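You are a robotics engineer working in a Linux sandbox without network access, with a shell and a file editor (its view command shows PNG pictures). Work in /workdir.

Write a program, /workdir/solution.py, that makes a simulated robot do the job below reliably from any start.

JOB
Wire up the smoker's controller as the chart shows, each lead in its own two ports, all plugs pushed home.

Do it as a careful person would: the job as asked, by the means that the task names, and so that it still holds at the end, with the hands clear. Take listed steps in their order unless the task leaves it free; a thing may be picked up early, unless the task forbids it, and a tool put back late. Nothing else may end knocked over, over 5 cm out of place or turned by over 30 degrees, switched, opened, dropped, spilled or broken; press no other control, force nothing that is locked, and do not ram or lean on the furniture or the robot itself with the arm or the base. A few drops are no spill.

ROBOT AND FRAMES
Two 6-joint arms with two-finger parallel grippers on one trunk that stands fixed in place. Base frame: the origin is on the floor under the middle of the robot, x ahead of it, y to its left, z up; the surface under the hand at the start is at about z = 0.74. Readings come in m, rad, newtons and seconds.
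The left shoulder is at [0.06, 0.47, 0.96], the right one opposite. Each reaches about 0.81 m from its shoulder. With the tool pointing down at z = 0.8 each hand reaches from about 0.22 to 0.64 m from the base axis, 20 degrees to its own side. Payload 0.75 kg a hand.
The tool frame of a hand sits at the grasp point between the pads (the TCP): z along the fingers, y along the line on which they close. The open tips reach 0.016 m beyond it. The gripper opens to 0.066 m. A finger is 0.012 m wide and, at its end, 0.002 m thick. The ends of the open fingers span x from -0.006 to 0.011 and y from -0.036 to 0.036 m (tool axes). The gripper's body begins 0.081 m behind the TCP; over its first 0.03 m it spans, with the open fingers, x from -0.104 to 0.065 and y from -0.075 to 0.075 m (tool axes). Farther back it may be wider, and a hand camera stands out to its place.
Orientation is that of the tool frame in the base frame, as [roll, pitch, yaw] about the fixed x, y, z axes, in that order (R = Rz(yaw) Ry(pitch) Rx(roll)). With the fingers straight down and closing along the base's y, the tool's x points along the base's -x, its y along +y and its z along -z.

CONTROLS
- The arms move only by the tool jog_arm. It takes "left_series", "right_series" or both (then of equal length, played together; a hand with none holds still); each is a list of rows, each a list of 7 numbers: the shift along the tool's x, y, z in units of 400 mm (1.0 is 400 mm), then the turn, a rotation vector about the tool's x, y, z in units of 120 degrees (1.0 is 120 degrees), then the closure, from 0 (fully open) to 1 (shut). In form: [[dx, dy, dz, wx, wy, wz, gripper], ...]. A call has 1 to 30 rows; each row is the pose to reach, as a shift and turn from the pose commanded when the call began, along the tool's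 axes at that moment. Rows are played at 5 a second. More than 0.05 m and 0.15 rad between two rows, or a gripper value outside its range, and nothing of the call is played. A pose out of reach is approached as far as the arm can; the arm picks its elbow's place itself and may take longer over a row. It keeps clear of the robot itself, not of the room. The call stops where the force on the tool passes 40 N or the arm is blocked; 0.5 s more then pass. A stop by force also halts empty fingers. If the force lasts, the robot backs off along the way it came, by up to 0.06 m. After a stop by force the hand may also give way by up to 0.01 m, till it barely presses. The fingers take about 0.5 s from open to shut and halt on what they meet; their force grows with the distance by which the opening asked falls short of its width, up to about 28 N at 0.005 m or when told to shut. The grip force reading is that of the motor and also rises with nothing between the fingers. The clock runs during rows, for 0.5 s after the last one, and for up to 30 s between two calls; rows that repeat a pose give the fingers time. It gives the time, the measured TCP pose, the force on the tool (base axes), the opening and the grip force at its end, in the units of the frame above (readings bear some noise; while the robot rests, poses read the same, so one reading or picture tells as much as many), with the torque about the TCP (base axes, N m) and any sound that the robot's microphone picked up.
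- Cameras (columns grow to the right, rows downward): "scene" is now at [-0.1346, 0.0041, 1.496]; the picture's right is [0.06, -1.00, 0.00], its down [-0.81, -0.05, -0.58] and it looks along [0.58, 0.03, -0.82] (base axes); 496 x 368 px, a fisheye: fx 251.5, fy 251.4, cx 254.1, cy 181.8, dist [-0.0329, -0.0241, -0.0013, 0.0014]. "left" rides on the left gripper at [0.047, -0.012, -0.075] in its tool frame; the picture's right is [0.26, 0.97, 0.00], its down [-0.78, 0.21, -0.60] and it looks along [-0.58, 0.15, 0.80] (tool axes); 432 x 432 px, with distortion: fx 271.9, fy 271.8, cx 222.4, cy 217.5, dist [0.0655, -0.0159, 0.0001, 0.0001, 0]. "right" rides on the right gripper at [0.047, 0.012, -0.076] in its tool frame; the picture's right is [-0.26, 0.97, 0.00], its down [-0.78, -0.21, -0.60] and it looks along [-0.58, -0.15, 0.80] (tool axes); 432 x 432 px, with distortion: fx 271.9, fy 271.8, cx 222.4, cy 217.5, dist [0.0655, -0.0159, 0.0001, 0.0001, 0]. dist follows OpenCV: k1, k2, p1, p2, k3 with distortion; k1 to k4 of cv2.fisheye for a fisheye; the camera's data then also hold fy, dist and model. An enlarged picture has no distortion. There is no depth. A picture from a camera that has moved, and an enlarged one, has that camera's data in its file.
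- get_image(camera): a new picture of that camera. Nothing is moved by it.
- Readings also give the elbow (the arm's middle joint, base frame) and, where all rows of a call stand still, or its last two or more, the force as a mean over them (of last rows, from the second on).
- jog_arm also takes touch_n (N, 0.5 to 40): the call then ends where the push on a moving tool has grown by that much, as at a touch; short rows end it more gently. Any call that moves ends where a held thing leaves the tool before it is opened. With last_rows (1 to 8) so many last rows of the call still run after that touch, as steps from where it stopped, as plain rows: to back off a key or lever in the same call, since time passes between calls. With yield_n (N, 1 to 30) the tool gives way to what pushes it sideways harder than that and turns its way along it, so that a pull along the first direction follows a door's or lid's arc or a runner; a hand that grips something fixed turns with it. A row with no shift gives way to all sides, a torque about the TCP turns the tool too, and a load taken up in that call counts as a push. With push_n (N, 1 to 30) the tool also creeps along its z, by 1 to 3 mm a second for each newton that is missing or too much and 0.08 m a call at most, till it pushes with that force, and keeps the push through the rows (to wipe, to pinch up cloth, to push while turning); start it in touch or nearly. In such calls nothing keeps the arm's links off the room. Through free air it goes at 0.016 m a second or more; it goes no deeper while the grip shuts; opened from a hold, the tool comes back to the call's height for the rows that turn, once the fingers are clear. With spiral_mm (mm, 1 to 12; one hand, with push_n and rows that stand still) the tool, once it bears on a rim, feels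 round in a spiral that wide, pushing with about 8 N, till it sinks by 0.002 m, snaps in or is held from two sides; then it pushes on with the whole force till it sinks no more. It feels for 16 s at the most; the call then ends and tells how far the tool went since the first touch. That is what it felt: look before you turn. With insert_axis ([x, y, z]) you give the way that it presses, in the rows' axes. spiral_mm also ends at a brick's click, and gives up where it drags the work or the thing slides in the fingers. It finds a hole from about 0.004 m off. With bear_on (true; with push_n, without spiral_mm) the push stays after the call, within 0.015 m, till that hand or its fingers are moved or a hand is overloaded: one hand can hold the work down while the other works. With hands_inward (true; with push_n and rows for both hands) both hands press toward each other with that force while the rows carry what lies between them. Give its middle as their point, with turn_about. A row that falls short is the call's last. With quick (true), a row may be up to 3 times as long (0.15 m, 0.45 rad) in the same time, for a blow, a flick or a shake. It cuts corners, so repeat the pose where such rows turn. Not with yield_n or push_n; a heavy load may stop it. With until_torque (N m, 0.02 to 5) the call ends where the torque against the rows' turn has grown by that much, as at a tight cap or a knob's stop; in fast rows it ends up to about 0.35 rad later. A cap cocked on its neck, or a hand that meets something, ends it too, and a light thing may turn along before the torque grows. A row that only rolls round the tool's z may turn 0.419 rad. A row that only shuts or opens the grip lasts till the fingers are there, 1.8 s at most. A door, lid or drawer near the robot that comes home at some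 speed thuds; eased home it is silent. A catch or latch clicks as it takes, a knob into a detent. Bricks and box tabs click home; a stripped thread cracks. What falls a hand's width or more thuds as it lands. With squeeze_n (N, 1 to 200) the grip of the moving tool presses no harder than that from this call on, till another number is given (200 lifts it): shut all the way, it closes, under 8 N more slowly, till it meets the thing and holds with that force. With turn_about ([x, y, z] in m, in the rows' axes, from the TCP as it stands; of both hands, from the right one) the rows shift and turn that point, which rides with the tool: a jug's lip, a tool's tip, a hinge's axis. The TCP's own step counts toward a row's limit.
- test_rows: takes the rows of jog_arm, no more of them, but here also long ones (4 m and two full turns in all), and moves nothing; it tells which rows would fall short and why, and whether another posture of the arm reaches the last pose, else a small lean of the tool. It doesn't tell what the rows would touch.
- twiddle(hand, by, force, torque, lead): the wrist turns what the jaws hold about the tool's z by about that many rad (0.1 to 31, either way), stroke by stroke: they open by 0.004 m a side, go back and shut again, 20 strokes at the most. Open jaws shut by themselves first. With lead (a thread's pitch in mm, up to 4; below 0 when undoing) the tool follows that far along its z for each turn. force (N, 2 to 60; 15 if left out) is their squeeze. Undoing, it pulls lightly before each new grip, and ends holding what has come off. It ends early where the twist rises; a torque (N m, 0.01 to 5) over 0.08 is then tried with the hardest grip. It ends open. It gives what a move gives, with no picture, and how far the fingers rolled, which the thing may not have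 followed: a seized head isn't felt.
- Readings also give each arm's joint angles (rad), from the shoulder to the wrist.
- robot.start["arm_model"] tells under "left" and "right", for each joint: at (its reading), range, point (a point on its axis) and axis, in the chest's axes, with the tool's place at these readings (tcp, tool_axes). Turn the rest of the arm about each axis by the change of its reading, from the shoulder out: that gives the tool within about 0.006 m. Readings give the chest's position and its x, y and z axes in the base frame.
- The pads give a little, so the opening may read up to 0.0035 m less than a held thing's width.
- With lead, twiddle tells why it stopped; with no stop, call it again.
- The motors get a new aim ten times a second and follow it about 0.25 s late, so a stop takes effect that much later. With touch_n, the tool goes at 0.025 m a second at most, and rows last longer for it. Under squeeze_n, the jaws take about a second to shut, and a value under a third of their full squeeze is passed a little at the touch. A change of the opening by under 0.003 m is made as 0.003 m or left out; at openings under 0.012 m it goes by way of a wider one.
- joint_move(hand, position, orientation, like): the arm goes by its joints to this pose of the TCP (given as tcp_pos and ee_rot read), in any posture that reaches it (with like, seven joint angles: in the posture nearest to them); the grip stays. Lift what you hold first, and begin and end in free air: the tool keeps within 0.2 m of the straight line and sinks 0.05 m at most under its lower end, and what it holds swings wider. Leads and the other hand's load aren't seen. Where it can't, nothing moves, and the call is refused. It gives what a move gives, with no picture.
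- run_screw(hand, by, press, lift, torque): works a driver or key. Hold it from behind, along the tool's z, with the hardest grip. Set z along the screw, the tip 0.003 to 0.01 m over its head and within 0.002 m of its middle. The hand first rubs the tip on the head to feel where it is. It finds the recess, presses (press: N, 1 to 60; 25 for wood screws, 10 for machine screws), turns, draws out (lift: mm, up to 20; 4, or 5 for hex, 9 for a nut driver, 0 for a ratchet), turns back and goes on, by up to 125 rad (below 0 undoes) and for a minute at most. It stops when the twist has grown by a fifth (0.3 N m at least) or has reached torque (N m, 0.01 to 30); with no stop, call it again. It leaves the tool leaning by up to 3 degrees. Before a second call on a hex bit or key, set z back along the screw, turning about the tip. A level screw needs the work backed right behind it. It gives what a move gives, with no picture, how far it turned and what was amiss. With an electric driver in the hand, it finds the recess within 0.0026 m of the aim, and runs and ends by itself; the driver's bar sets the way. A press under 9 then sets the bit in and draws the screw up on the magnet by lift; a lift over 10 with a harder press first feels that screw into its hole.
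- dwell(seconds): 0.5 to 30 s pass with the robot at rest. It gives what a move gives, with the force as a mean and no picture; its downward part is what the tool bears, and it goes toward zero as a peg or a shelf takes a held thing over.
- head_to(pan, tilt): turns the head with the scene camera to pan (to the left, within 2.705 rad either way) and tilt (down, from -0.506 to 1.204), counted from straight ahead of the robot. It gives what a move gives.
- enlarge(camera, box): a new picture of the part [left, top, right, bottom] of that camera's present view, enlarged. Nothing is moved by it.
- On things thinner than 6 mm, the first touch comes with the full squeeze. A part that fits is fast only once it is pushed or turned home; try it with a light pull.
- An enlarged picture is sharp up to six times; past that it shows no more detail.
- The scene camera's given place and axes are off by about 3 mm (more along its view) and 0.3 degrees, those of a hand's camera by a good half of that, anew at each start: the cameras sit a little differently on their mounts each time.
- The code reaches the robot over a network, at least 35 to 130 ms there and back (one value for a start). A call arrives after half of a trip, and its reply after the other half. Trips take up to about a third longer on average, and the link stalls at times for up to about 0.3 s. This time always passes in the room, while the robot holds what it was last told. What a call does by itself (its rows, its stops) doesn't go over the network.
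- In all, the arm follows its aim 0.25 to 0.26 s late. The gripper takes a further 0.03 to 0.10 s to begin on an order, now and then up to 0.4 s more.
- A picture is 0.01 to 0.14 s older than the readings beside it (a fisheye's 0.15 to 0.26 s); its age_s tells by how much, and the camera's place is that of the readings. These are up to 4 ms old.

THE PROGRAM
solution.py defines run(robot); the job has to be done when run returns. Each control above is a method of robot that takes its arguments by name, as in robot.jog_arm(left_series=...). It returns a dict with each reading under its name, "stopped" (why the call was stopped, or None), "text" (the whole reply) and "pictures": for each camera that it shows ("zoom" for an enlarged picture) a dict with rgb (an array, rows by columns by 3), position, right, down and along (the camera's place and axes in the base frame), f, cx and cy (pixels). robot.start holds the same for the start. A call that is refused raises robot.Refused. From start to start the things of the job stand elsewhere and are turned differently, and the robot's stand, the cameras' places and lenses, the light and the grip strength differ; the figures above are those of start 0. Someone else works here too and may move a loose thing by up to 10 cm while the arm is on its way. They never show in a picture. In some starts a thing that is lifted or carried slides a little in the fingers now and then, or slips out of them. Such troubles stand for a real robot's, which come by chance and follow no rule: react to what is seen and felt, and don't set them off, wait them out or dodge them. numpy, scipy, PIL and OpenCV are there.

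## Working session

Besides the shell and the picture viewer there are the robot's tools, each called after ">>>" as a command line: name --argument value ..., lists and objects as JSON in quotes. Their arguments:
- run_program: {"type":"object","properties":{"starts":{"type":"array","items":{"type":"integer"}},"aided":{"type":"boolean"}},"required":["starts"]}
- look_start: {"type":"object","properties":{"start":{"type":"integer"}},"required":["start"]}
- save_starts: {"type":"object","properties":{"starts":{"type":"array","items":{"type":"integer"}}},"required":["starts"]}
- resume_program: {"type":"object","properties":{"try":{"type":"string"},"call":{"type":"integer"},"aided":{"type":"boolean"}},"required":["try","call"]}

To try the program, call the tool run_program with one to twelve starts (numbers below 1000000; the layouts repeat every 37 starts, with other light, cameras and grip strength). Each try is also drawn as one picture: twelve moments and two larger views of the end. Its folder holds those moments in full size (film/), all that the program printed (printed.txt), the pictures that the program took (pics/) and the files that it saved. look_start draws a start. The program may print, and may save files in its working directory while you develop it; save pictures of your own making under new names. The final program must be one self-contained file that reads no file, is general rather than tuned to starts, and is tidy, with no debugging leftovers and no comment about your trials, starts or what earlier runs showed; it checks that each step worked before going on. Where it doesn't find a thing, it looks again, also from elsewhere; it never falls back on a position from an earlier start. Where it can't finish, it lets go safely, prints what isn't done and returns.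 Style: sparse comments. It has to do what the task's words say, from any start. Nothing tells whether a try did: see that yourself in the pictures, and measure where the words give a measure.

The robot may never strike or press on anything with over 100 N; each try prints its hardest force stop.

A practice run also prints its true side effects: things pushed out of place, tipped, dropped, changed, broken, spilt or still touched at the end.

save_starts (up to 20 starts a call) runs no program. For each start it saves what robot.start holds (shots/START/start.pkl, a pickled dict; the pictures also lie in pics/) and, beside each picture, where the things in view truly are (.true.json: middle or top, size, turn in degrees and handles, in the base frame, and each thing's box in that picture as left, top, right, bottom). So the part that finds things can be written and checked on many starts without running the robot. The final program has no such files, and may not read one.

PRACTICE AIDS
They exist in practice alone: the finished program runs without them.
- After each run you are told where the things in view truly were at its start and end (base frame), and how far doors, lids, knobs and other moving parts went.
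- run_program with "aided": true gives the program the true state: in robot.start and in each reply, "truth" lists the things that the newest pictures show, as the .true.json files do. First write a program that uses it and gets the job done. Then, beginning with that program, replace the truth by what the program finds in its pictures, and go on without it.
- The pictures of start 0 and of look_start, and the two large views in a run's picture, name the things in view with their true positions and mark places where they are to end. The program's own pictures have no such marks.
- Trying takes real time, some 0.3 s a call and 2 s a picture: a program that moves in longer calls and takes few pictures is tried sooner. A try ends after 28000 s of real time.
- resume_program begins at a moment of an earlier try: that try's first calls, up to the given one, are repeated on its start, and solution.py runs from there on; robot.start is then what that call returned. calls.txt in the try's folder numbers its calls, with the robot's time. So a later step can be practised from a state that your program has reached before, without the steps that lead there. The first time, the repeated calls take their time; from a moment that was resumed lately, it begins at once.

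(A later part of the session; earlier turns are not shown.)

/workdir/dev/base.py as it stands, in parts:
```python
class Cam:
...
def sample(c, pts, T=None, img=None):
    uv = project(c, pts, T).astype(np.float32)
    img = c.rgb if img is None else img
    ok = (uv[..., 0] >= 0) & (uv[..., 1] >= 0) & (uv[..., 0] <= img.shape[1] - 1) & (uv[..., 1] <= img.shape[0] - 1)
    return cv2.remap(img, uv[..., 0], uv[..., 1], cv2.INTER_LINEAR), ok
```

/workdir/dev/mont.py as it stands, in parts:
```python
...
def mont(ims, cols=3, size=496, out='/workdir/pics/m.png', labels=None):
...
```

>>> run_program --starts '[0,1,2,3,4,5,6,7,8,9,10,11]'

```text
start 0: the program ran to its end; ended at 4 s after 9 calls; force stops 0; side effects: none; picture: runs/011_start0/film.png
truly, at the start (base frame, m): red lead middle [0.466, 0.259, 0.748]; red plug middle [0.433, 0.097, 0.747], turned 165.0 degrees; orange lead middle [0.439, -0.231, 0.743]; orange plug middle [0.442, -0.065, 0.747], turned 9.0 degrees; orange plug middle [0.435, -0.396, 0.747], turned 2.0 degrees; purple lead middle [0.316, 0.189, 0.743]; purple plug middle [0.335, 0.354, 0.747], turned 3.0 degrees; purple plug middle [0.296, 0.025, 0.747], turned -4.0 degrees; yellow lead middle [0.413, 0.101, 0.743]; yellow plug middle [0.432, 0.268, 0.747], turned 3.0 degrees; yellow plug middle [0.395, -0.066, 0.747], turned -3.0 degrees; green lead middle [0.316, -0.326, 0.745]; green plug middle [0.294, -0.158, 0.747], turned 5.0 degrees; green plug middle [0.33, -0.495, 0.747], turned -177.0 degrees; blue lead middle [0.321, -0.226, 0.75]; blue plug middle [0.327, -0.059, 0.747], turned -4.0 degrees
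truly, at the end (base frame, m): red lead middle [0.466, 0.259, 0.748]; red plug middle [0.433, 0.097, 0.747], turned 165.0 degrees; orange lead middle [0.439, -0.231, 0.743]; orange plug middle [0.442, -0.065, 0.747], turned 9.0 degrees; orange plug middle [0.435, -0.396, 0.747], turned 2.0 degrees; purple lead middle [0.316, 0.189, 0.743]; purple plug middle [0.335, 0.354, 0.747], turned 3.0 degrees; purple plug middle [0.296, 0.025, 0.747], turned -4.0 degrees; yellow lead middle [0.413, 0.101, 0.743]; yellow plug middle [0.432, 0.268, 0.747], turned 3.0 degrees; yellow plug middle [0.395, -0.066, 0.747], turned -3.0 degrees; green lead middle [0.316, -0.326, 0.745]; green plug middle [0.294, -0.158, 0.747], turned 5.0 degrees; green plug middle [0.33, -0.495, 0.747], turned -177.0 degrees; blue lead middle [0.321, -0.226, 0.75]; blue plug middle [0.327, -0.059, 0.747], turned -4.0 degrees

start 1: the program ran to its end; ended at 5 s after 9 calls; force stops 0; side effects: none; picture: runs/011_start1/film.png
truly, at the start (base frame, m): red lead middle [0.454, 0.293, 0.743]; red plug middle [0.472, 0.459, 0.747], turned 1.0 degrees; red plug middle [0.466, 0.128, 0.747], turned 2.0 degrees; orange lead middle [0.413, -0.256, 0.743]; orange plug middle [0.441, -0.093, 0.747], turned 1.0 degrees; orange plug middle [0.378, -0.417, 0.747], turned -2.0 degrees; purple lead middle [0.333, 0.245, 0.743]; purple plug middle [0.352, 0.41, 0.747], turned 3.0 degrees; purple plug middle [0.314, 0.081, 0.747], turned -3.0 degrees; yellow lead middle [0.369, 0.176, 0.743]; yellow plug middle [0.409, 0.339, 0.747], turned -4.0 degrees; yellow plug middle [0.328, 0.013, 0.747], turned -11.0 degrees; green lead middle [0.3, -0.257, 0.743]; green plug middle [0.284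, -0.09, 0.747], turned 9.0 degrees; green plug middle [0.315, -0.425, 0.747], turned 12.0 degrees; blue lead middle [0.42, -0.226, 0.744]
truly, at the end (base frame, m): red lead middle [0.454, 0.293, 0.743]; red plug middle [0.472, 0.459, 0.747], turned 1.0 degrees; red plug middle [0.466, 0.128, 0.747], turned 2.0 degrees; orange lead middle [0.413, -0.256, 0.743]; orange plug middle [0.441, -0.093, 0.747], turned 1.0 degrees; orange plug middle [0.378, -0.417, 0.747], turned -2.0 degrees; purple lead middle [0.333, 0.245, 0.743]; purple plug middle [0.352, 0.41, 0.747], turned 3.0 degrees; purple plug middle [0.314, 0.081, 0.747], turned -3.0 degrees; yellow lead middle [0.369, 0.176, 0.743]; yellow plug middle [0.409, 0.339, 0.747], turned -4.0 degrees; yellow plug middle [0.328, 0.013, 0.747], turned -11.0 degrees; green lead middle [0.3, -0.257, 0.743]; green plug middle [0.284, -0.09, 0.747], turned 9.0 degrees; green plug middle [0.315, -0.425, 0.747], turned 12.0 degrees; blue lead middle [0.42, -0.226, 0.744]

start 2: the program ran to its end; ended at 5 s after 9 calls; force stops 0; side effects: none; picture: runs/011_start2/film.png
truly, at the start (base frame, m): red lead middle [0.355, 0.235, 0.743]; red plug middle [0.355, 0.401, 0.747], turned 4.0 degrees; red plug middle [0.355, 0.069, 0.747], turned 6.0 degrees; orange lead middle [0.458, -0.281, 0.744]; orange plug middle [0.411, -0.122, 0.748], turned -150.0 degrees; purple lead middle [0.414, 0.349, 0.743]; purple plug middle [0.401, 0.514, 0.747], turned 14.0 degrees; purple plug middle [0.426, 0.184, 0.747], turned 8.0 degrees; yellow lead middle [0.456, 0.254, 0.743]; yellow plug middle [0.449, 0.422, 0.747], turned 0.0 degrees; yellow plug middle [0.438, 0.086, 0.747], turned 0.0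 degrees; green lead middle [0.298, -0.167, 0.743]; green plug middle [0.314, -0.334, 0.747], turned 12.0 degrees; blue lead middle [0.404, -0.213, 0.743]; blue plug middle [0.449, -0.054, 0.747], turned -11.0 degrees; blue plug middle [0.359, -0.373, 0.747], turned -3.0 degrees
truly, at the end (base frame, m): red lead middle [0.355, 0.235, 0.743]; red plug middle [0.355, 0.401, 0.747], turned 4.0 degrees; red plug middle [0.355, 0.069, 0.747], turned 6.0 degrees; orange lead middle [0.458, -0.281, 0.744]; orange plug middle [0.411, -0.122, 0.748], turned -150.0 degrees; orange plug middle [0.506, -0.439, 0.747], turned 17.0 degrees; purple lead middle [0.414, 0.349, 0.743]; purple plug middle [0.401, 0.514, 0.747], turned 14.0 degrees; purple plug middle [0.426, 0.184, 0.747], turned 8.0 degrees; yellow lead middle [0.456, 0.254, 0.743]; yellow plug middle [0.449, 0.422, 0.747], turned 0.0 degrees; yellow plug middle [0.438, 0.086, 0.747], turned 0.0 degrees; green lead middle [0.298, -0.167, 0.743]; green plug middle [0.282, 0.0, 0.747], turned 9.0 degrees; green plug middle [0.314, -0.334, 0.747], turned 12.0 degrees; blue lead middle [0.404, -0.213, 0.743]

start 3: the program ran to its end; ended at 5 s after 9 calls; force stops 0; side effects: none; picture: runs/011_start3/film.png
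truly, at the start (base frame, m): red lead middle [0.352, 0.2, 0.743]; red plug middle [0.345, 0.366, 0.747], turned 6.0 degrees; red plug middle [0.358, 0.034, 0.747], turned 9.0 degrees; orange lead middle [0.429, -0.185, 0.743]; orange plug middle [0.449, -0.02, 0.748], turned -177.0 degrees; orange plug middle [0.409, -0.349, 0.747], turned -6.0 degrees; purple lead middle [0.425, 0.069, 0.743]; purple plug middle [0.396, 0.232, 0.747], turned -170.0 degrees; purple plug middle [0.459, -0.093, 0.747], turned 17.0 degrees; yellow lead middle [0.445, 0.229, 0.743]; yellow plug middle [0.435, 0.396, 0.747], turned 13.0 degrees; yellow plug middle [0.456, 0.061, 0.747], turned 7.0 degrees; green lead middle [0.28, -0.237, 0.743]; green plug middle [0.296, -0.405, 0.747], turned 13.0 degrees; blue lead middle [0.374, -0.307, 0.743]; blue plug middle [0.322, -0.149, 0.747], turned 20.0 degrees
truly, at the end (base frame, m): red lead middle [0.352, 0.2, 0.743]; red plug middle [0.345, 0.366, 0.747], turned 6.0 degrees; red plug middle [0.358, 0.034, 0.747], turned 9.0 degrees; orange lead middle [0.429, -0.185, 0.743]; orange plug middle [0.449, -0.02, 0.748], turned -177.0 degrees; orange plug middle [0.409, -0.349, 0.747], turned -6.0 degrees; purple lead middle [0.425, 0.069, 0.743]; purple plug middle [0.396, 0.232, 0.747], turned -170.0 degrees; purple plug middle [0.459, -0.093, 0.747], turned 17.0 degrees; yellow lead middle [0.445, 0.229, 0.743]; yellow plug middle [0.435, 0.396, 0.747], turned 13.0 degrees; yellow plug middle [0.456, 0.061, 0.747], turned 7.0 degrees; green lead middle [0.28, -0.237, 0.743]; green plug middle [0.263, -0.07, 0.747], turned 9.0 degrees; green plug middle [0.296, -0.405, 0.747], turned 13.0 degrees; blue lead middle [0.374, -0.307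, 0.743]

start 4: the program ran to its end; ended at 4 s after 9 calls; force stops 0; side effects: none; picture: runs/011_start4/film.png
truly, at the start (base frame, m): red lead middle [0.429, 0.305, 0.749]; red plug middle [0.391, 0.467, 0.747], turned -164.0 degrees; red plug middle [0.465, 0.142, 0.747], turned 10.0 degrees; orange lead middle [0.449, -0.272, 0.743]; orange plug middle [0.393, -0.116, 0.748], turned -149.0 degrees; purple lead middle [0.324, 0.233, 0.743]; purple plug middle [0.304, 0.397, 0.747], turned 6.0 degrees; purple plug middle [0.38, 0.082, 0.747], turned 31.0 degrees; yellow lead middle [0.379, 0.24, 0.744]; yellow plug middle [0.302, 0.09, 0.748], turned 162.0 degrees; green lead middle [0.397, -0.174, 0.743]; green plug middle [0.4, -0.006, 0.747], turned 4.0 degrees; green plug middle [0.393, -0.342, 0.747], turned 6.0 degrees; blue lead middle [0.3, -0.229, 0.743]; blue plug middle [0.317, -0.064, 0.747], turned -4.0 degrees; blue plug middle [0.282, -0.393, 0.747], turned 149.0 degrees
truly, at the end (base frame, m): red lead middle [0.429, 0.305, 0.749]; red plug middle [0.391, 0.467, 0.747], turned -164.0 degrees; red plug middle [0.465, 0.142, 0.747], turned 10.0 degrees; orange lead middle [0.449, -0.272, 0.743]; orange plug middle [0.393, -0.116, 0.748], turned -149.0 degrees; orange plug middle [0.505, -0.427, 0.747], turned 21.0 degrees; purple lead middle [0.324, 0.233, 0.743]; purple plug middle [0.304, 0.397, 0.747], turned 6.0 degrees; purple plug middle [0.38, 0.082, 0.747], turned 31.0 degrees; yellow lead middle [0.379, 0.24, 0.744]; yellow plug middle [0.302, 0.09, 0.748], turned 162.0 degrees; green lead middle [0.397, -0.174, 0.743]; green plug middle [0.4, -0.006, 0.747], turned 4.0 degrees; green plug middle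 [0.393, -0.342, 0.747], turned 6.0 degrees; blue lead middle [0.3, -0.229, 0.743]; blue plug middle [0.317, -0.064, 0.747], turned -4.0 degrees

start 5: the program ran to its end; ended at 5 s after 9 calls; force stops 0; side effects: none; picture: runs/011_start5/film.png
truly, at the start (base frame, m): red lead middle [0.361, 0.234, 0.743]; red plug middle [0.342, 0.399, 0.747], turned 11.0 degrees; red plug middle [0.38, 0.07, 0.747], turned 13.0 degrees; orange lead middle [0.456, -0.303, 0.743]; orange plug middle [0.43, -0.137, 0.747], turned 16.0 degrees; purple lead middle [0.279, 0.161, 0.743]; purple plug middle [0.288, 0.327, 0.747], turned 7.0 degrees; yellow lead middle [0.429, 0.132, 0.743]; yellow plug middle [0.398, 0.297, 0.747], turned 21.0 degrees; yellow plug middle [0.461, -0.033, 0.747], turned 14.0 degrees; green lead middle [0.273, -0.311, 0.743]; green plug middle [0.286, -0.479, 0.747], turned 12.0 degrees; blue lead middle [0.374, -0.176, 0.743]; blue plug middle [0.408, -0.014, 0.747], turned -10.0 degrees; blue plug middle [0.338, -0.338, 0.747], turned 143.0 degrees
truly, at the end (base frame, m): red lead middle [0.361, 0.234, 0.743]; red plug middle [0.342, 0.399, 0.747], turned 11.0 degrees; red plug middle [0.38, 0.07, 0.747], turned 13.0 degrees; orange lead middle [0.456, -0.303, 0.743]; orange plug middle [0.43, -0.137, 0.747], turned 16.0 degrees; orange plug middle [0.505, -0.456, 0.747], turned -161.0 degrees; purple lead middle [0.279, 0.161, 0.743]; purple plug middle [0.288, 0.327, 0.747], turned 7.0 degrees; purple plug middle [0.27, -0.004, 0.747], turned 0.0 degrees; yellow lead middle [0.429, 0.132, 0.743]; yellow plug middle [0.398, 0.297, 0.747], turned 21.0 degrees; yellow plug middle [0.461, -0.033, 0.747],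 turned 14.0 degrees; green lead middle [0.273, -0.311, 0.743]; green plug middle [0.258, -0.144, 0.747], turned 9.0 degrees; green plug middle [0.286, -0.479, 0.747], turned 12.0 degrees; blue lead middle [0.374, -0.176, 0.743]

start 6: the program ran to its end; ended at 5 s after 9 calls; force stops 0; side effects: none; picture: runs/011_start6/film.png
truly, at the start (base frame, m): red lead middle [0.291, 0.158, 0.743]; red plug middle [0.284, 0.324, 0.747], turned 7.0 degrees; red plug middle [0.297, -0.007, 0.747], turned 10.0 degrees; orange lead middle [0.374, -0.225, 0.743]; orange plug middle [0.403, -0.062, 0.747], turned 0.0 degrees; orange plug middle [0.345, -0.388, 0.747], turned -7.0 degrees; purple lead middle [0.324, 0.248, 0.743]; purple plug middle [0.264, 0.403, 0.747], turned 31.0 degrees; purple plug middle [0.384, 0.094, 0.747], turned 25.0 degrees; yellow lead middle [0.36, 0.084, 0.743]; yellow plug middle [0.371, 0.252, 0.747], turned 1.0 degrees; yellow plug middle [0.352, -0.083, 0.747], turned -1.0 degrees; green lead middle [0.231, -0.198, 0.743]; green plug middle [0.242, -0.366, 0.747], turned 11.0 degrees; blue lead middle [0.278, -0.304, 0.743]; blue plug middle [0.292, -0.139, 0.747], turned -3.0 degrees
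truly, at the end (base frame, m): red lead middle [0.291, 0.158, 0.743]; red plug middle [0.297, -0.007, 0.747], turned 10.0 degrees; orange lead middle [0.374, -0.225, 0.743]; orange plug middle [0.403, -0.062, 0.747], turned 0.0 degrees; orange plug middle [0.345, -0.388, 0.747], turned -7.0 degrees; purple lead middle [0.324, 0.248, 0.743]; purple plug middle [0.384, 0.094, 0.747], turned 25.0 degrees; yellow lead middle [0.36, 0.084, 0.743]; yellow plug middle [0.371, 0.252, 0.747], turned 1.0 degrees; yellow plug middle [0.352, -0.083, 0.747], turned -1.0 degrees; green lead middle [0.231, -0.198, 0.743]; green plug middle [0.219, -0.031, 0.747], turned 8.0 degrees; green plug middle [0.242, -0.366, 0.747], turned 11.0 degrees; blue lead middle [0.278, -0.304, 0.743]; blue plug middle [0.292, -0.139, 0.747], turned -3.0 degrees; blue plug middle [0.262, -0.469, 0.747], turned 159.0 degrees

start 7: the program ran to its end; ended at 5 s after 9 calls; force stops 0; side effects: none; picture: runs/011_start7/film.png
truly, at the start (base frame, m): red lead middle [0.375, 0.205, 0.743]; red plug middle [0.368, 0.37, 0.747], turned 6.0 degrees; red plug middle [0.38, 0.039, 0.747], turned 9.0 degrees; orange lead middle [0.387, -0.323, 0.743]; orange plug middle [0.358, -0.156, 0.747], turned 13.0 degrees; orange plug middle [0.421, -0.486, 0.747], turned -174.0 degrees; purple lead middle [0.26, 0.216, 0.743]; purple plug middle [0.259, 0.382, 0.747], turned 10.0 degrees; purple plug middle [0.262, 0.05, 0.747], turned 4.0 degrees; yellow lead middle [0.309, 0.129, 0.743]; yellow plug middle [0.329, 0.296, 0.747], turned 3.0 degrees; yellow plug middle [0.288, -0.037, 0.747], turned -4.0 degrees; green lead middle [0.225, -0.363, 0.743]; green plug middle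 [0.24, -0.531, 0.747], turned 12.0 degrees; blue lead middle [0.26, -0.201, 0.743]; blue plug middle [0.225, -0.039, 0.747], turned 14.0 degrees
truly, at the end (base frame, m): red lead middle [0.375, 0.205, 0.743]; red plug middle [0.368, 0.37, 0.747], turned 6.0 degrees; red plug middle [0.38, 0.039, 0.747], turned 9.0 degrees; orange lead middle [0.387, -0.323, 0.743]; orange plug middle [0.358, -0.156, 0.747], turned 13.0 degrees; orange plug middle [0.421, -0.486, 0.747], turned -174.0 degrees; purple lead middle [0.26, 0.216, 0.743]; purple plug middle [0.259, 0.382, 0.747], turned 10.0 degrees; purple plug middle [0.262, 0.05, 0.747], turned 4.0 degrees; yellow lead middle [0.309, 0.129, 0.743]; yellow plug middle [0.329, 0.296, 0.747], turned 3.0 degrees; yellow plug middle [0.288, -0.037, 0.747], turned -4.0 degrees; green lead middle [0.225, -0.363, 0.743]; green plug middle [0.24, -0.531, 0.747], turned 12.0 degrees; blue lead middle [0.26, -0.201, 0.743]; blue plug middle [0.225, -0.039, 0.747], turned 14.0 degrees

start 8: the program ran to its end; ended at 4 s after 9 calls; force stops 0; side effects: none; picture: runs/011_start8/film.png
truly, at the start (base frame, m): red lead middle [0.348, 0.24, 0.744]; red plug middle [0.31, 0.402, 0.747], turned -179.0 degrees; red plug middle [0.411, 0.086, 0.747], turned 23.0 degrees; orange lead middle [0.358, -0.118, 0.743]; orange plug middle [0.313, 0.041, 0.747], turned 25.0 degrees; orange plug middle [0.402, -0.278, 0.747], turned 19.0 degrees; purple lead middle [0.242, 0.256, 0.743]; purple plug middle [0.226, 0.421, 0.747], turned 16.0 degrees; purple plug middle [0.259, 0.092, 0.747], turned 9.0 degrees; yellow lead middle [0.365, 0.225, 0.743]; yellow plug middle [0.379, 0.391, 0.747], turned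 1.0 degrees; yellow plug middle [0.352, 0.059, 0.747], turned 1.0 degrees; green lead middle [0.242, -0.173, 0.743]; green plug middle [0.214, -0.339, 0.747], turned -2.0 degrees; blue lead middle [0.348, -0.294, 0.743]; blue plug middle [0.303, -0.134, 0.747], turned 18.0 degrees
truly, at the end (base frame, m): red lead middle [0.348, 0.24, 0.744]; red plug middle [0.31, 0.402, 0.747], turned -179.0 degrees; red plug middle [0.411, 0.086, 0.747], turned 23.0 degrees; orange lead middle [0.358, -0.118, 0.743]; orange plug middle [0.313, 0.041, 0.747], turned 25.0 degrees; orange plug middle [0.402, -0.278, 0.747], turned 19.0 degrees; purple lead middle [0.242, 0.256, 0.743]; purple plug middle [0.226, 0.421, 0.747], turned 16.0 degrees; yellow lead middle [0.365, 0.225, 0.743]; yellow plug middle [0.379, 0.391, 0.747], turned 1.0 degrees; yellow plug middle [0.352, 0.059, 0.747], turned 1.0 degrees; green lead middle [0.242, -0.173, 0.743]; green plug middle [0.269, -0.008, 0.747], turned -6.0 degrees; green plug middle [0.214, -0.339, 0.747], turned -2.0 degrees; blue lead middle [0.348, -0.294, 0.743]; blue plug middle [0.303, -0.134, 0.747], turned 18.0 degrees

start 9: the program ran to its end; ended at 4 s after 9 calls; force stops 0; side effects: none; picture: runs/011_start9/film.png
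truly, at the start (base frame, m): red lead middle [0.354, 0.153, 0.743]; red plug middle [0.373, 0.318, 0.747], turned -3.0 degrees; red plug middle [0.334, -0.011, 0.747], turned 0.0 degrees; orange lead middle [0.448, -0.258, 0.744]; orange plug middle [0.466, -0.092, 0.747], turned 0.0 degrees; orange plug middle [0.456, -0.423, 0.747], turned 157.0 degrees; purple lead middle [0.304, 0.211, 0.743]; purple plug middle [0.336, 0.373, 0.747], turned -1.0 degrees; yellow lead middle [0.42, 0.231, 0.743]; yellow plug middle [0.427, 0.399, 0.747], turned 8.0 degrees; yellow plug middle [0.413, 0.063, 0.747], turned 1.0 degrees; green lead middle [0.298, -0.262, 0.743]; green plug middle [0.292, -0.094, 0.747], turned 6.0 degrees; green plug middle [0.302, -0.43, 0.747], turned 9.0 degrees; blue lead middle [0.444, -0.344, 0.743]; blue plug middle [0.459, -0.179, 0.747], turned -3.0 degrees
truly, at the end (base frame, m): red lead middle [0.354, 0.153, 0.743]; red plug middle [0.373, 0.318, 0.747], turned -3.0 degrees; red plug middle [0.334, -0.011, 0.747], turned 0.0 degrees; orange lead middle [0.448, -0.258, 0.744]; orange plug middle [0.466, -0.092, 0.747], turned 0.0 degrees; orange plug middle [0.456, -0.423, 0.747], turned 157.0 degrees; purple lead middle [0.304, 0.211, 0.743]; purple plug middle [0.336, 0.373, 0.747], turned -1.0 degrees; purple plug middle [0.272, 0.048, 0.747], turned -8.0 degrees; yellow lead middle [0.42, 0.231, 0.743]; yellow plug middle [0.427, 0.399, 0.747], turned 8.0 degrees; yellow plug middle [0.413, 0.063, 0.747], turned 1.0 degrees; green lead middle [0.298, -0.262, 0.743]; green plug middle [0.292, -0.094, 0.747], turned 6.0 degrees; green plug middle [0.302, -0.43, 0.747], turned 9.0 degrees; blue lead middle [0.444, -0.344, 0.743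]

start 10: the program ran to its end; ended at 4 s after 9 calls; force stops 0; side effects: none; picture: runs/011_start10/film.png
truly, at the start (base frame, m): red lead middle [0.415, 0.211, 0.743]; red plug middle [0.459, 0.371, 0.747], turned -9.0 degrees; red plug middle [0.37, 0.052, 0.747], turned -12.0 degrees; orange lead middle [0.412, -0.271, 0.743]; orange plug middle [0.423, -0.106, 0.747], turned 6.0 degrees; orange plug middle [0.401, -0.436, 0.747], turned -1.0 degrees; purple lead middle [0.332, 0.19, 0.743]; purple plug middle [0.378, 0.349, 0.747], turned -5.0 degrees; purple plug middle [0.287, 0.031, 0.747], turned -12.0 degrees; yellow lead middle [0.365, 0.15, 0.75]; yellow plug middle [0.333, 0.315, 0.747], turned -179.0 degrees; yellow plug middle [0.391, -0.016, 0.747], turned 11.0 degrees; green lead middle [0.296, -0.309, 0.744]; green plug middle [0.31, -0.148, 0.747], turned 4.0 degrees; green plug middle [0.27, -0.471, 0.747], turned 178.0 degrees; blue lead middle [0.325, -0.204, 0.744]
truly, at the end (base frame, m): red lead middle [0.415, 0.211, 0.743]; red plug middle [0.459, 0.371, 0.747], turned -9.0 degrees; red plug middle [0.37, 0.052, 0.747], turned -12.0 degrees; orange lead middle [0.412, -0.271, 0.743]; orange plug middle [0.423, -0.106, 0.747], turned 6.0 degrees; orange plug middle [0.401, -0.436, 0.747], turned -1.0 degrees; purple lead middle [0.332, 0.19, 0.743]; purple plug middle [0.378, 0.349, 0.747], turned -5.0 degrees; purple plug middle [0.287, 0.031, 0.747], turned -12.0 degrees; yellow lead middle [0.365, 0.15, 0.75]; yellow plug middle [0.333, 0.315, 0.747], turned -179.0 degrees; yellow plug middle [0.391, -0.016, 0.747], turned 11.0 degrees; green lead middle [0.296, -0.309, 0.744]; green plug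 middle [0.31, -0.148, 0.747], turned 4.0 degrees; green plug middle [0.27, -0.471, 0.747], turned 178.0 degrees; blue lead middle [0.325, -0.204, 0.744]

start 11: the program ran to its end; ended at 6 s after 9 calls; force stops 0; side effects: none; picture: runs/011_start11/film.png
truly, at the start (base frame, m): red lead middle [0.422, 0.119, 0.744]; red plug middle [0.417, 0.284, 0.747], turned 2.0 degrees; red plug middle [0.426, -0.047, 0.748], turned -163.0 degrees; orange lead middle [0.492, -0.284, 0.743]; orange plug middle [0.419, -0.431, 0.747], turned 129.0 degrees; purple lead middle [0.337, 0.138, 0.743]; purple plug middle [0.326, 0.303, 0.747], turned 14.0 degrees; purple plug middle [0.348, -0.028, 0.747], turned 7.0 degrees; yellow lead middle [0.443, 0.027, 0.743]; yellow plug middle [0.495, 0.186, 0.747], turned -11.0 degrees; yellow plug middle [0.39, -0.132, 0.747], turned -14.0 degrees; green lead middle [0.337, -0.313, 0.743]; green plug middle [0.324, -0.146, 0.747], turned 8.0 degrees; green plug middle [0.348, -0.481, 0.747], turned 11.0 degrees; blue lead middle [0.5, -0.383, 0.745]; blue plug middle [0.48, -0.22, 0.748], turned 3.0 degrees
truly, at the end (base frame, m): red lead middle [0.422, 0.119, 0.744]; red plug middle [0.417, 0.284, 0.747], turned 2.0 degrees; red plug middle [0.426, -0.047, 0.748], turned -163.0 degrees; orange lead middle [0.492, -0.284, 0.743]; orange plug middle [0.516, -0.122, 0.747], turned -4.0 degrees; orange plug middle [0.419, -0.431, 0.747], turned 129.0 degrees; purple lead middle [0.337, 0.138, 0.743]; purple plug middle [0.326, 0.303, 0.747], turned 14.0 degrees; purple plug middle [0.348, -0.028, 0.747], turned 7.0 degrees; yellow lead middle [0.443, 0.027, 0.743]; yellow plug middle [0.495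, 0.186, 0.747], turned -11.0 degrees; yellow plug middle [0.39, -0.132, 0.747], turned -14.0 degrees; green lead middle [0.337, -0.313, 0.743]; green plug middle [0.324, -0.146, 0.747], turned 8.0 degrees; green plug middle [0.348, -0.481, 0.747], turned 11.0 degrees; blue lead middle [0.5, -0.383, 0.745]
```

```bash
cd /workdir; python3 - <<'E'
import sys; sys.path.insert(0,'dev')
from mont import mont
import pickle, cv2
ims=[]
for s in range(12):
    L=pickle.load(open(f'runs/011_start{s}/log.pkl','rb'))
    ims.append([l for l in L if l['tag']=='chart'][0]['pic']['rgb'][...,::-1])
mont(ims,4,400)
ims=[]
for s in range(12):
    L=pickle.load(open(f'runs/011_start{s}/log.pkl','rb'))
    ims.append([l for l in L if l['tag']=='board'][1]['pic']['rgb'][...,::-1])
mont(ims,4,400,out='pics/m2.png')
E
```

```text
(no output)
```

View /workdir/pics/m.png

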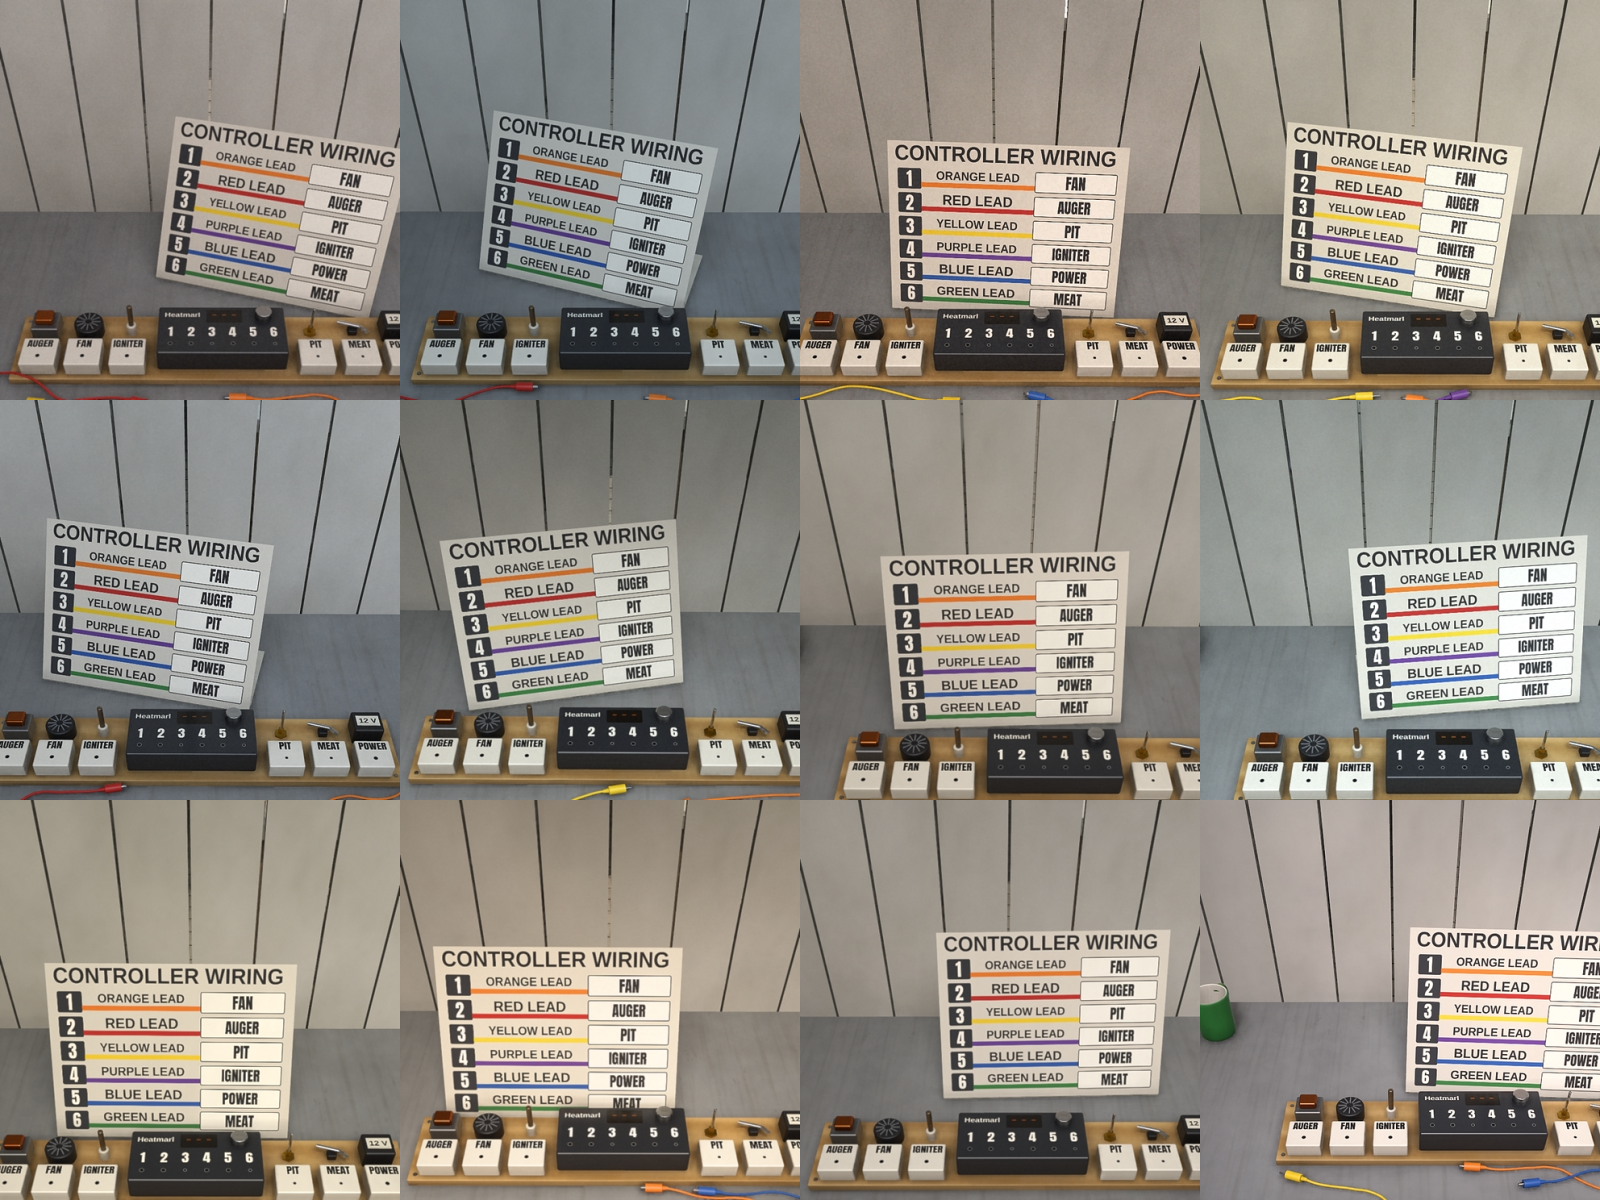

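View /workdir/pics/m2.png

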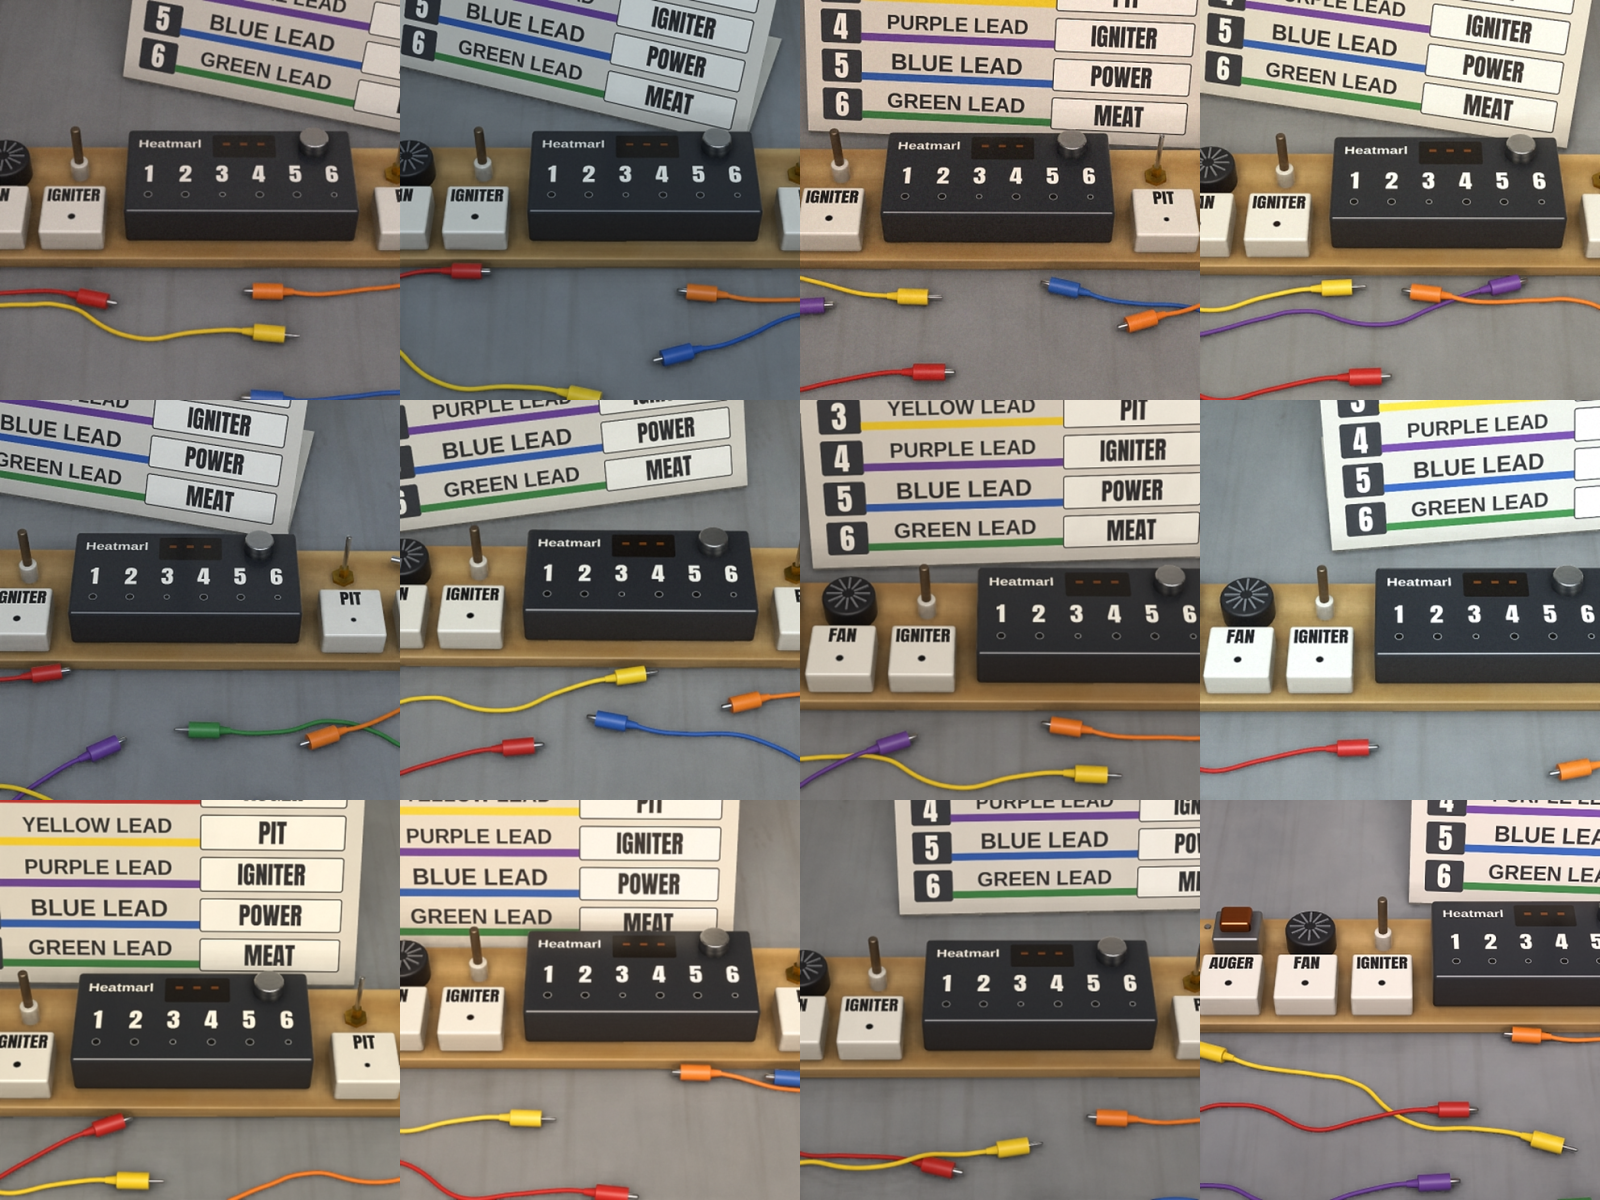

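```bash
cd /workdir; cat > dev/t.py <<'E'
import sys, pickle; sys.path.insert(0,'dev')
from mont import mont
exec(open('dev/kin.py').read()); exec(open('dev/base.py').read())
def grid(x0,x1,y0,y1,res,z):
    X,Y=np.meshgrid(np.arange(x1,x0,-res),np.arange(y1,y0,-res),indexing='ij')
    return np.dstack([X,Y,np.full_like(X,z)])
out=[]
for s in (0,6,11):
    L=pickle.load(open(f'runs/011_start{s}/log.pkl','rb'))
    for z in (0.784,):
        G=grid(0.42,0.68,-0.46,0.46,0.0006,z); im=np.zeros(G.shape,np.uint8)
        for l in L:
            if l['tag'] in('','board'):
                a,ok=sample(Cam(l['pic']),G); im[ok]=a[ok]
        out.append(im[...,::-1])
cv2.imwrite('pics/m.png',np.vstack(out))
E
python3 dev/t.py; cat shots/0/pics/*scene*.true.json | head -c 1500; ls shots/0 shots/0/pics
```

```text
{"time_s": 0.0, "things": [{"name": "red lead", "centre": [0.466, 0.259, 0.748], "corners": [[0.438, 0.118, 0.747], [0.507, 0.398, 0.747], [0.507, 0.398, 0.747], [0.438, 0.118, 0.747]], "top_z": 0.759, "box": [168, 154, 232, 171]}, {"name": "red plug", "centre": [0.433, 0.097, 0.747], "size": [0.015, 0.015, 0.048], "yaw": 165.0, "tilt": 90, "foot_top_z": [0.739, 0.755]}, {"name": "orange lead", "centre": [0.439, -0.231, 0.743], "corners": [[0.436, -0.375, 0.747], [0.442, -0.087, 0.747], [0.442, -0.087, 0.747], [0.436, -0.375, 0.747]], "top_z": 0.747, "box": [287, 172, 357, 180]}, {"name": "orange plug", "centre": [0.442, -0.065, 0.747], "size": [0.015, 0.015, 0.048], "yaw": 9.0, "tilt": 90, "foot_top_z": [0.74, 0.755]}, {"name": "orange plug", "centre": [0.435, -0.396, 0.747], "size": [0.015, 0.015, 0.048], "yaw": 2.0, "tilt": 90, "foot_top_z": [0.74, 0.755]}, {"name": "purple lead", "centre": [0.316, 0.189, 0.743], "corners": [[0.299, 0.047, 0.747], [0.333, 0.333, 0.747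], [0.333, 0.333, 0.747], [0.299, 0.047, 0.747]], "top_z": 0.747, "box": [173, 191, 247, 205]}, {"name": "purple plug", "centre": [0.335, 0.354, 0.747], "size": [0.015, 0.015, 0.048], "yaw": 3.0, "tilt": 90, "foot_top_z": [0.74, 0.755]}, {"name": "purple plug", "centre": [0.296, 0.025, 0.747], "size": [0.015, 0.015, 0.048], "yaw": -4.0, "tilt": 90, "foot_top_z": [0.74, 0.755]}, {"name": "yellow lead", "centre": [0.413, 0.101, 0.743], "corners": [[0.397, -0.042, 0.747], [0.429, 0.244, 0.747], [0.429, 0.244, 0.7shots/0:
pics
start.pkl

shots/0/pics:
000_left.json
000_left.png
000_left.true.json
000_right.json
000_right.png
000_right.true.json
000_scene.json
000_scene.png
000_scene.true.json
```

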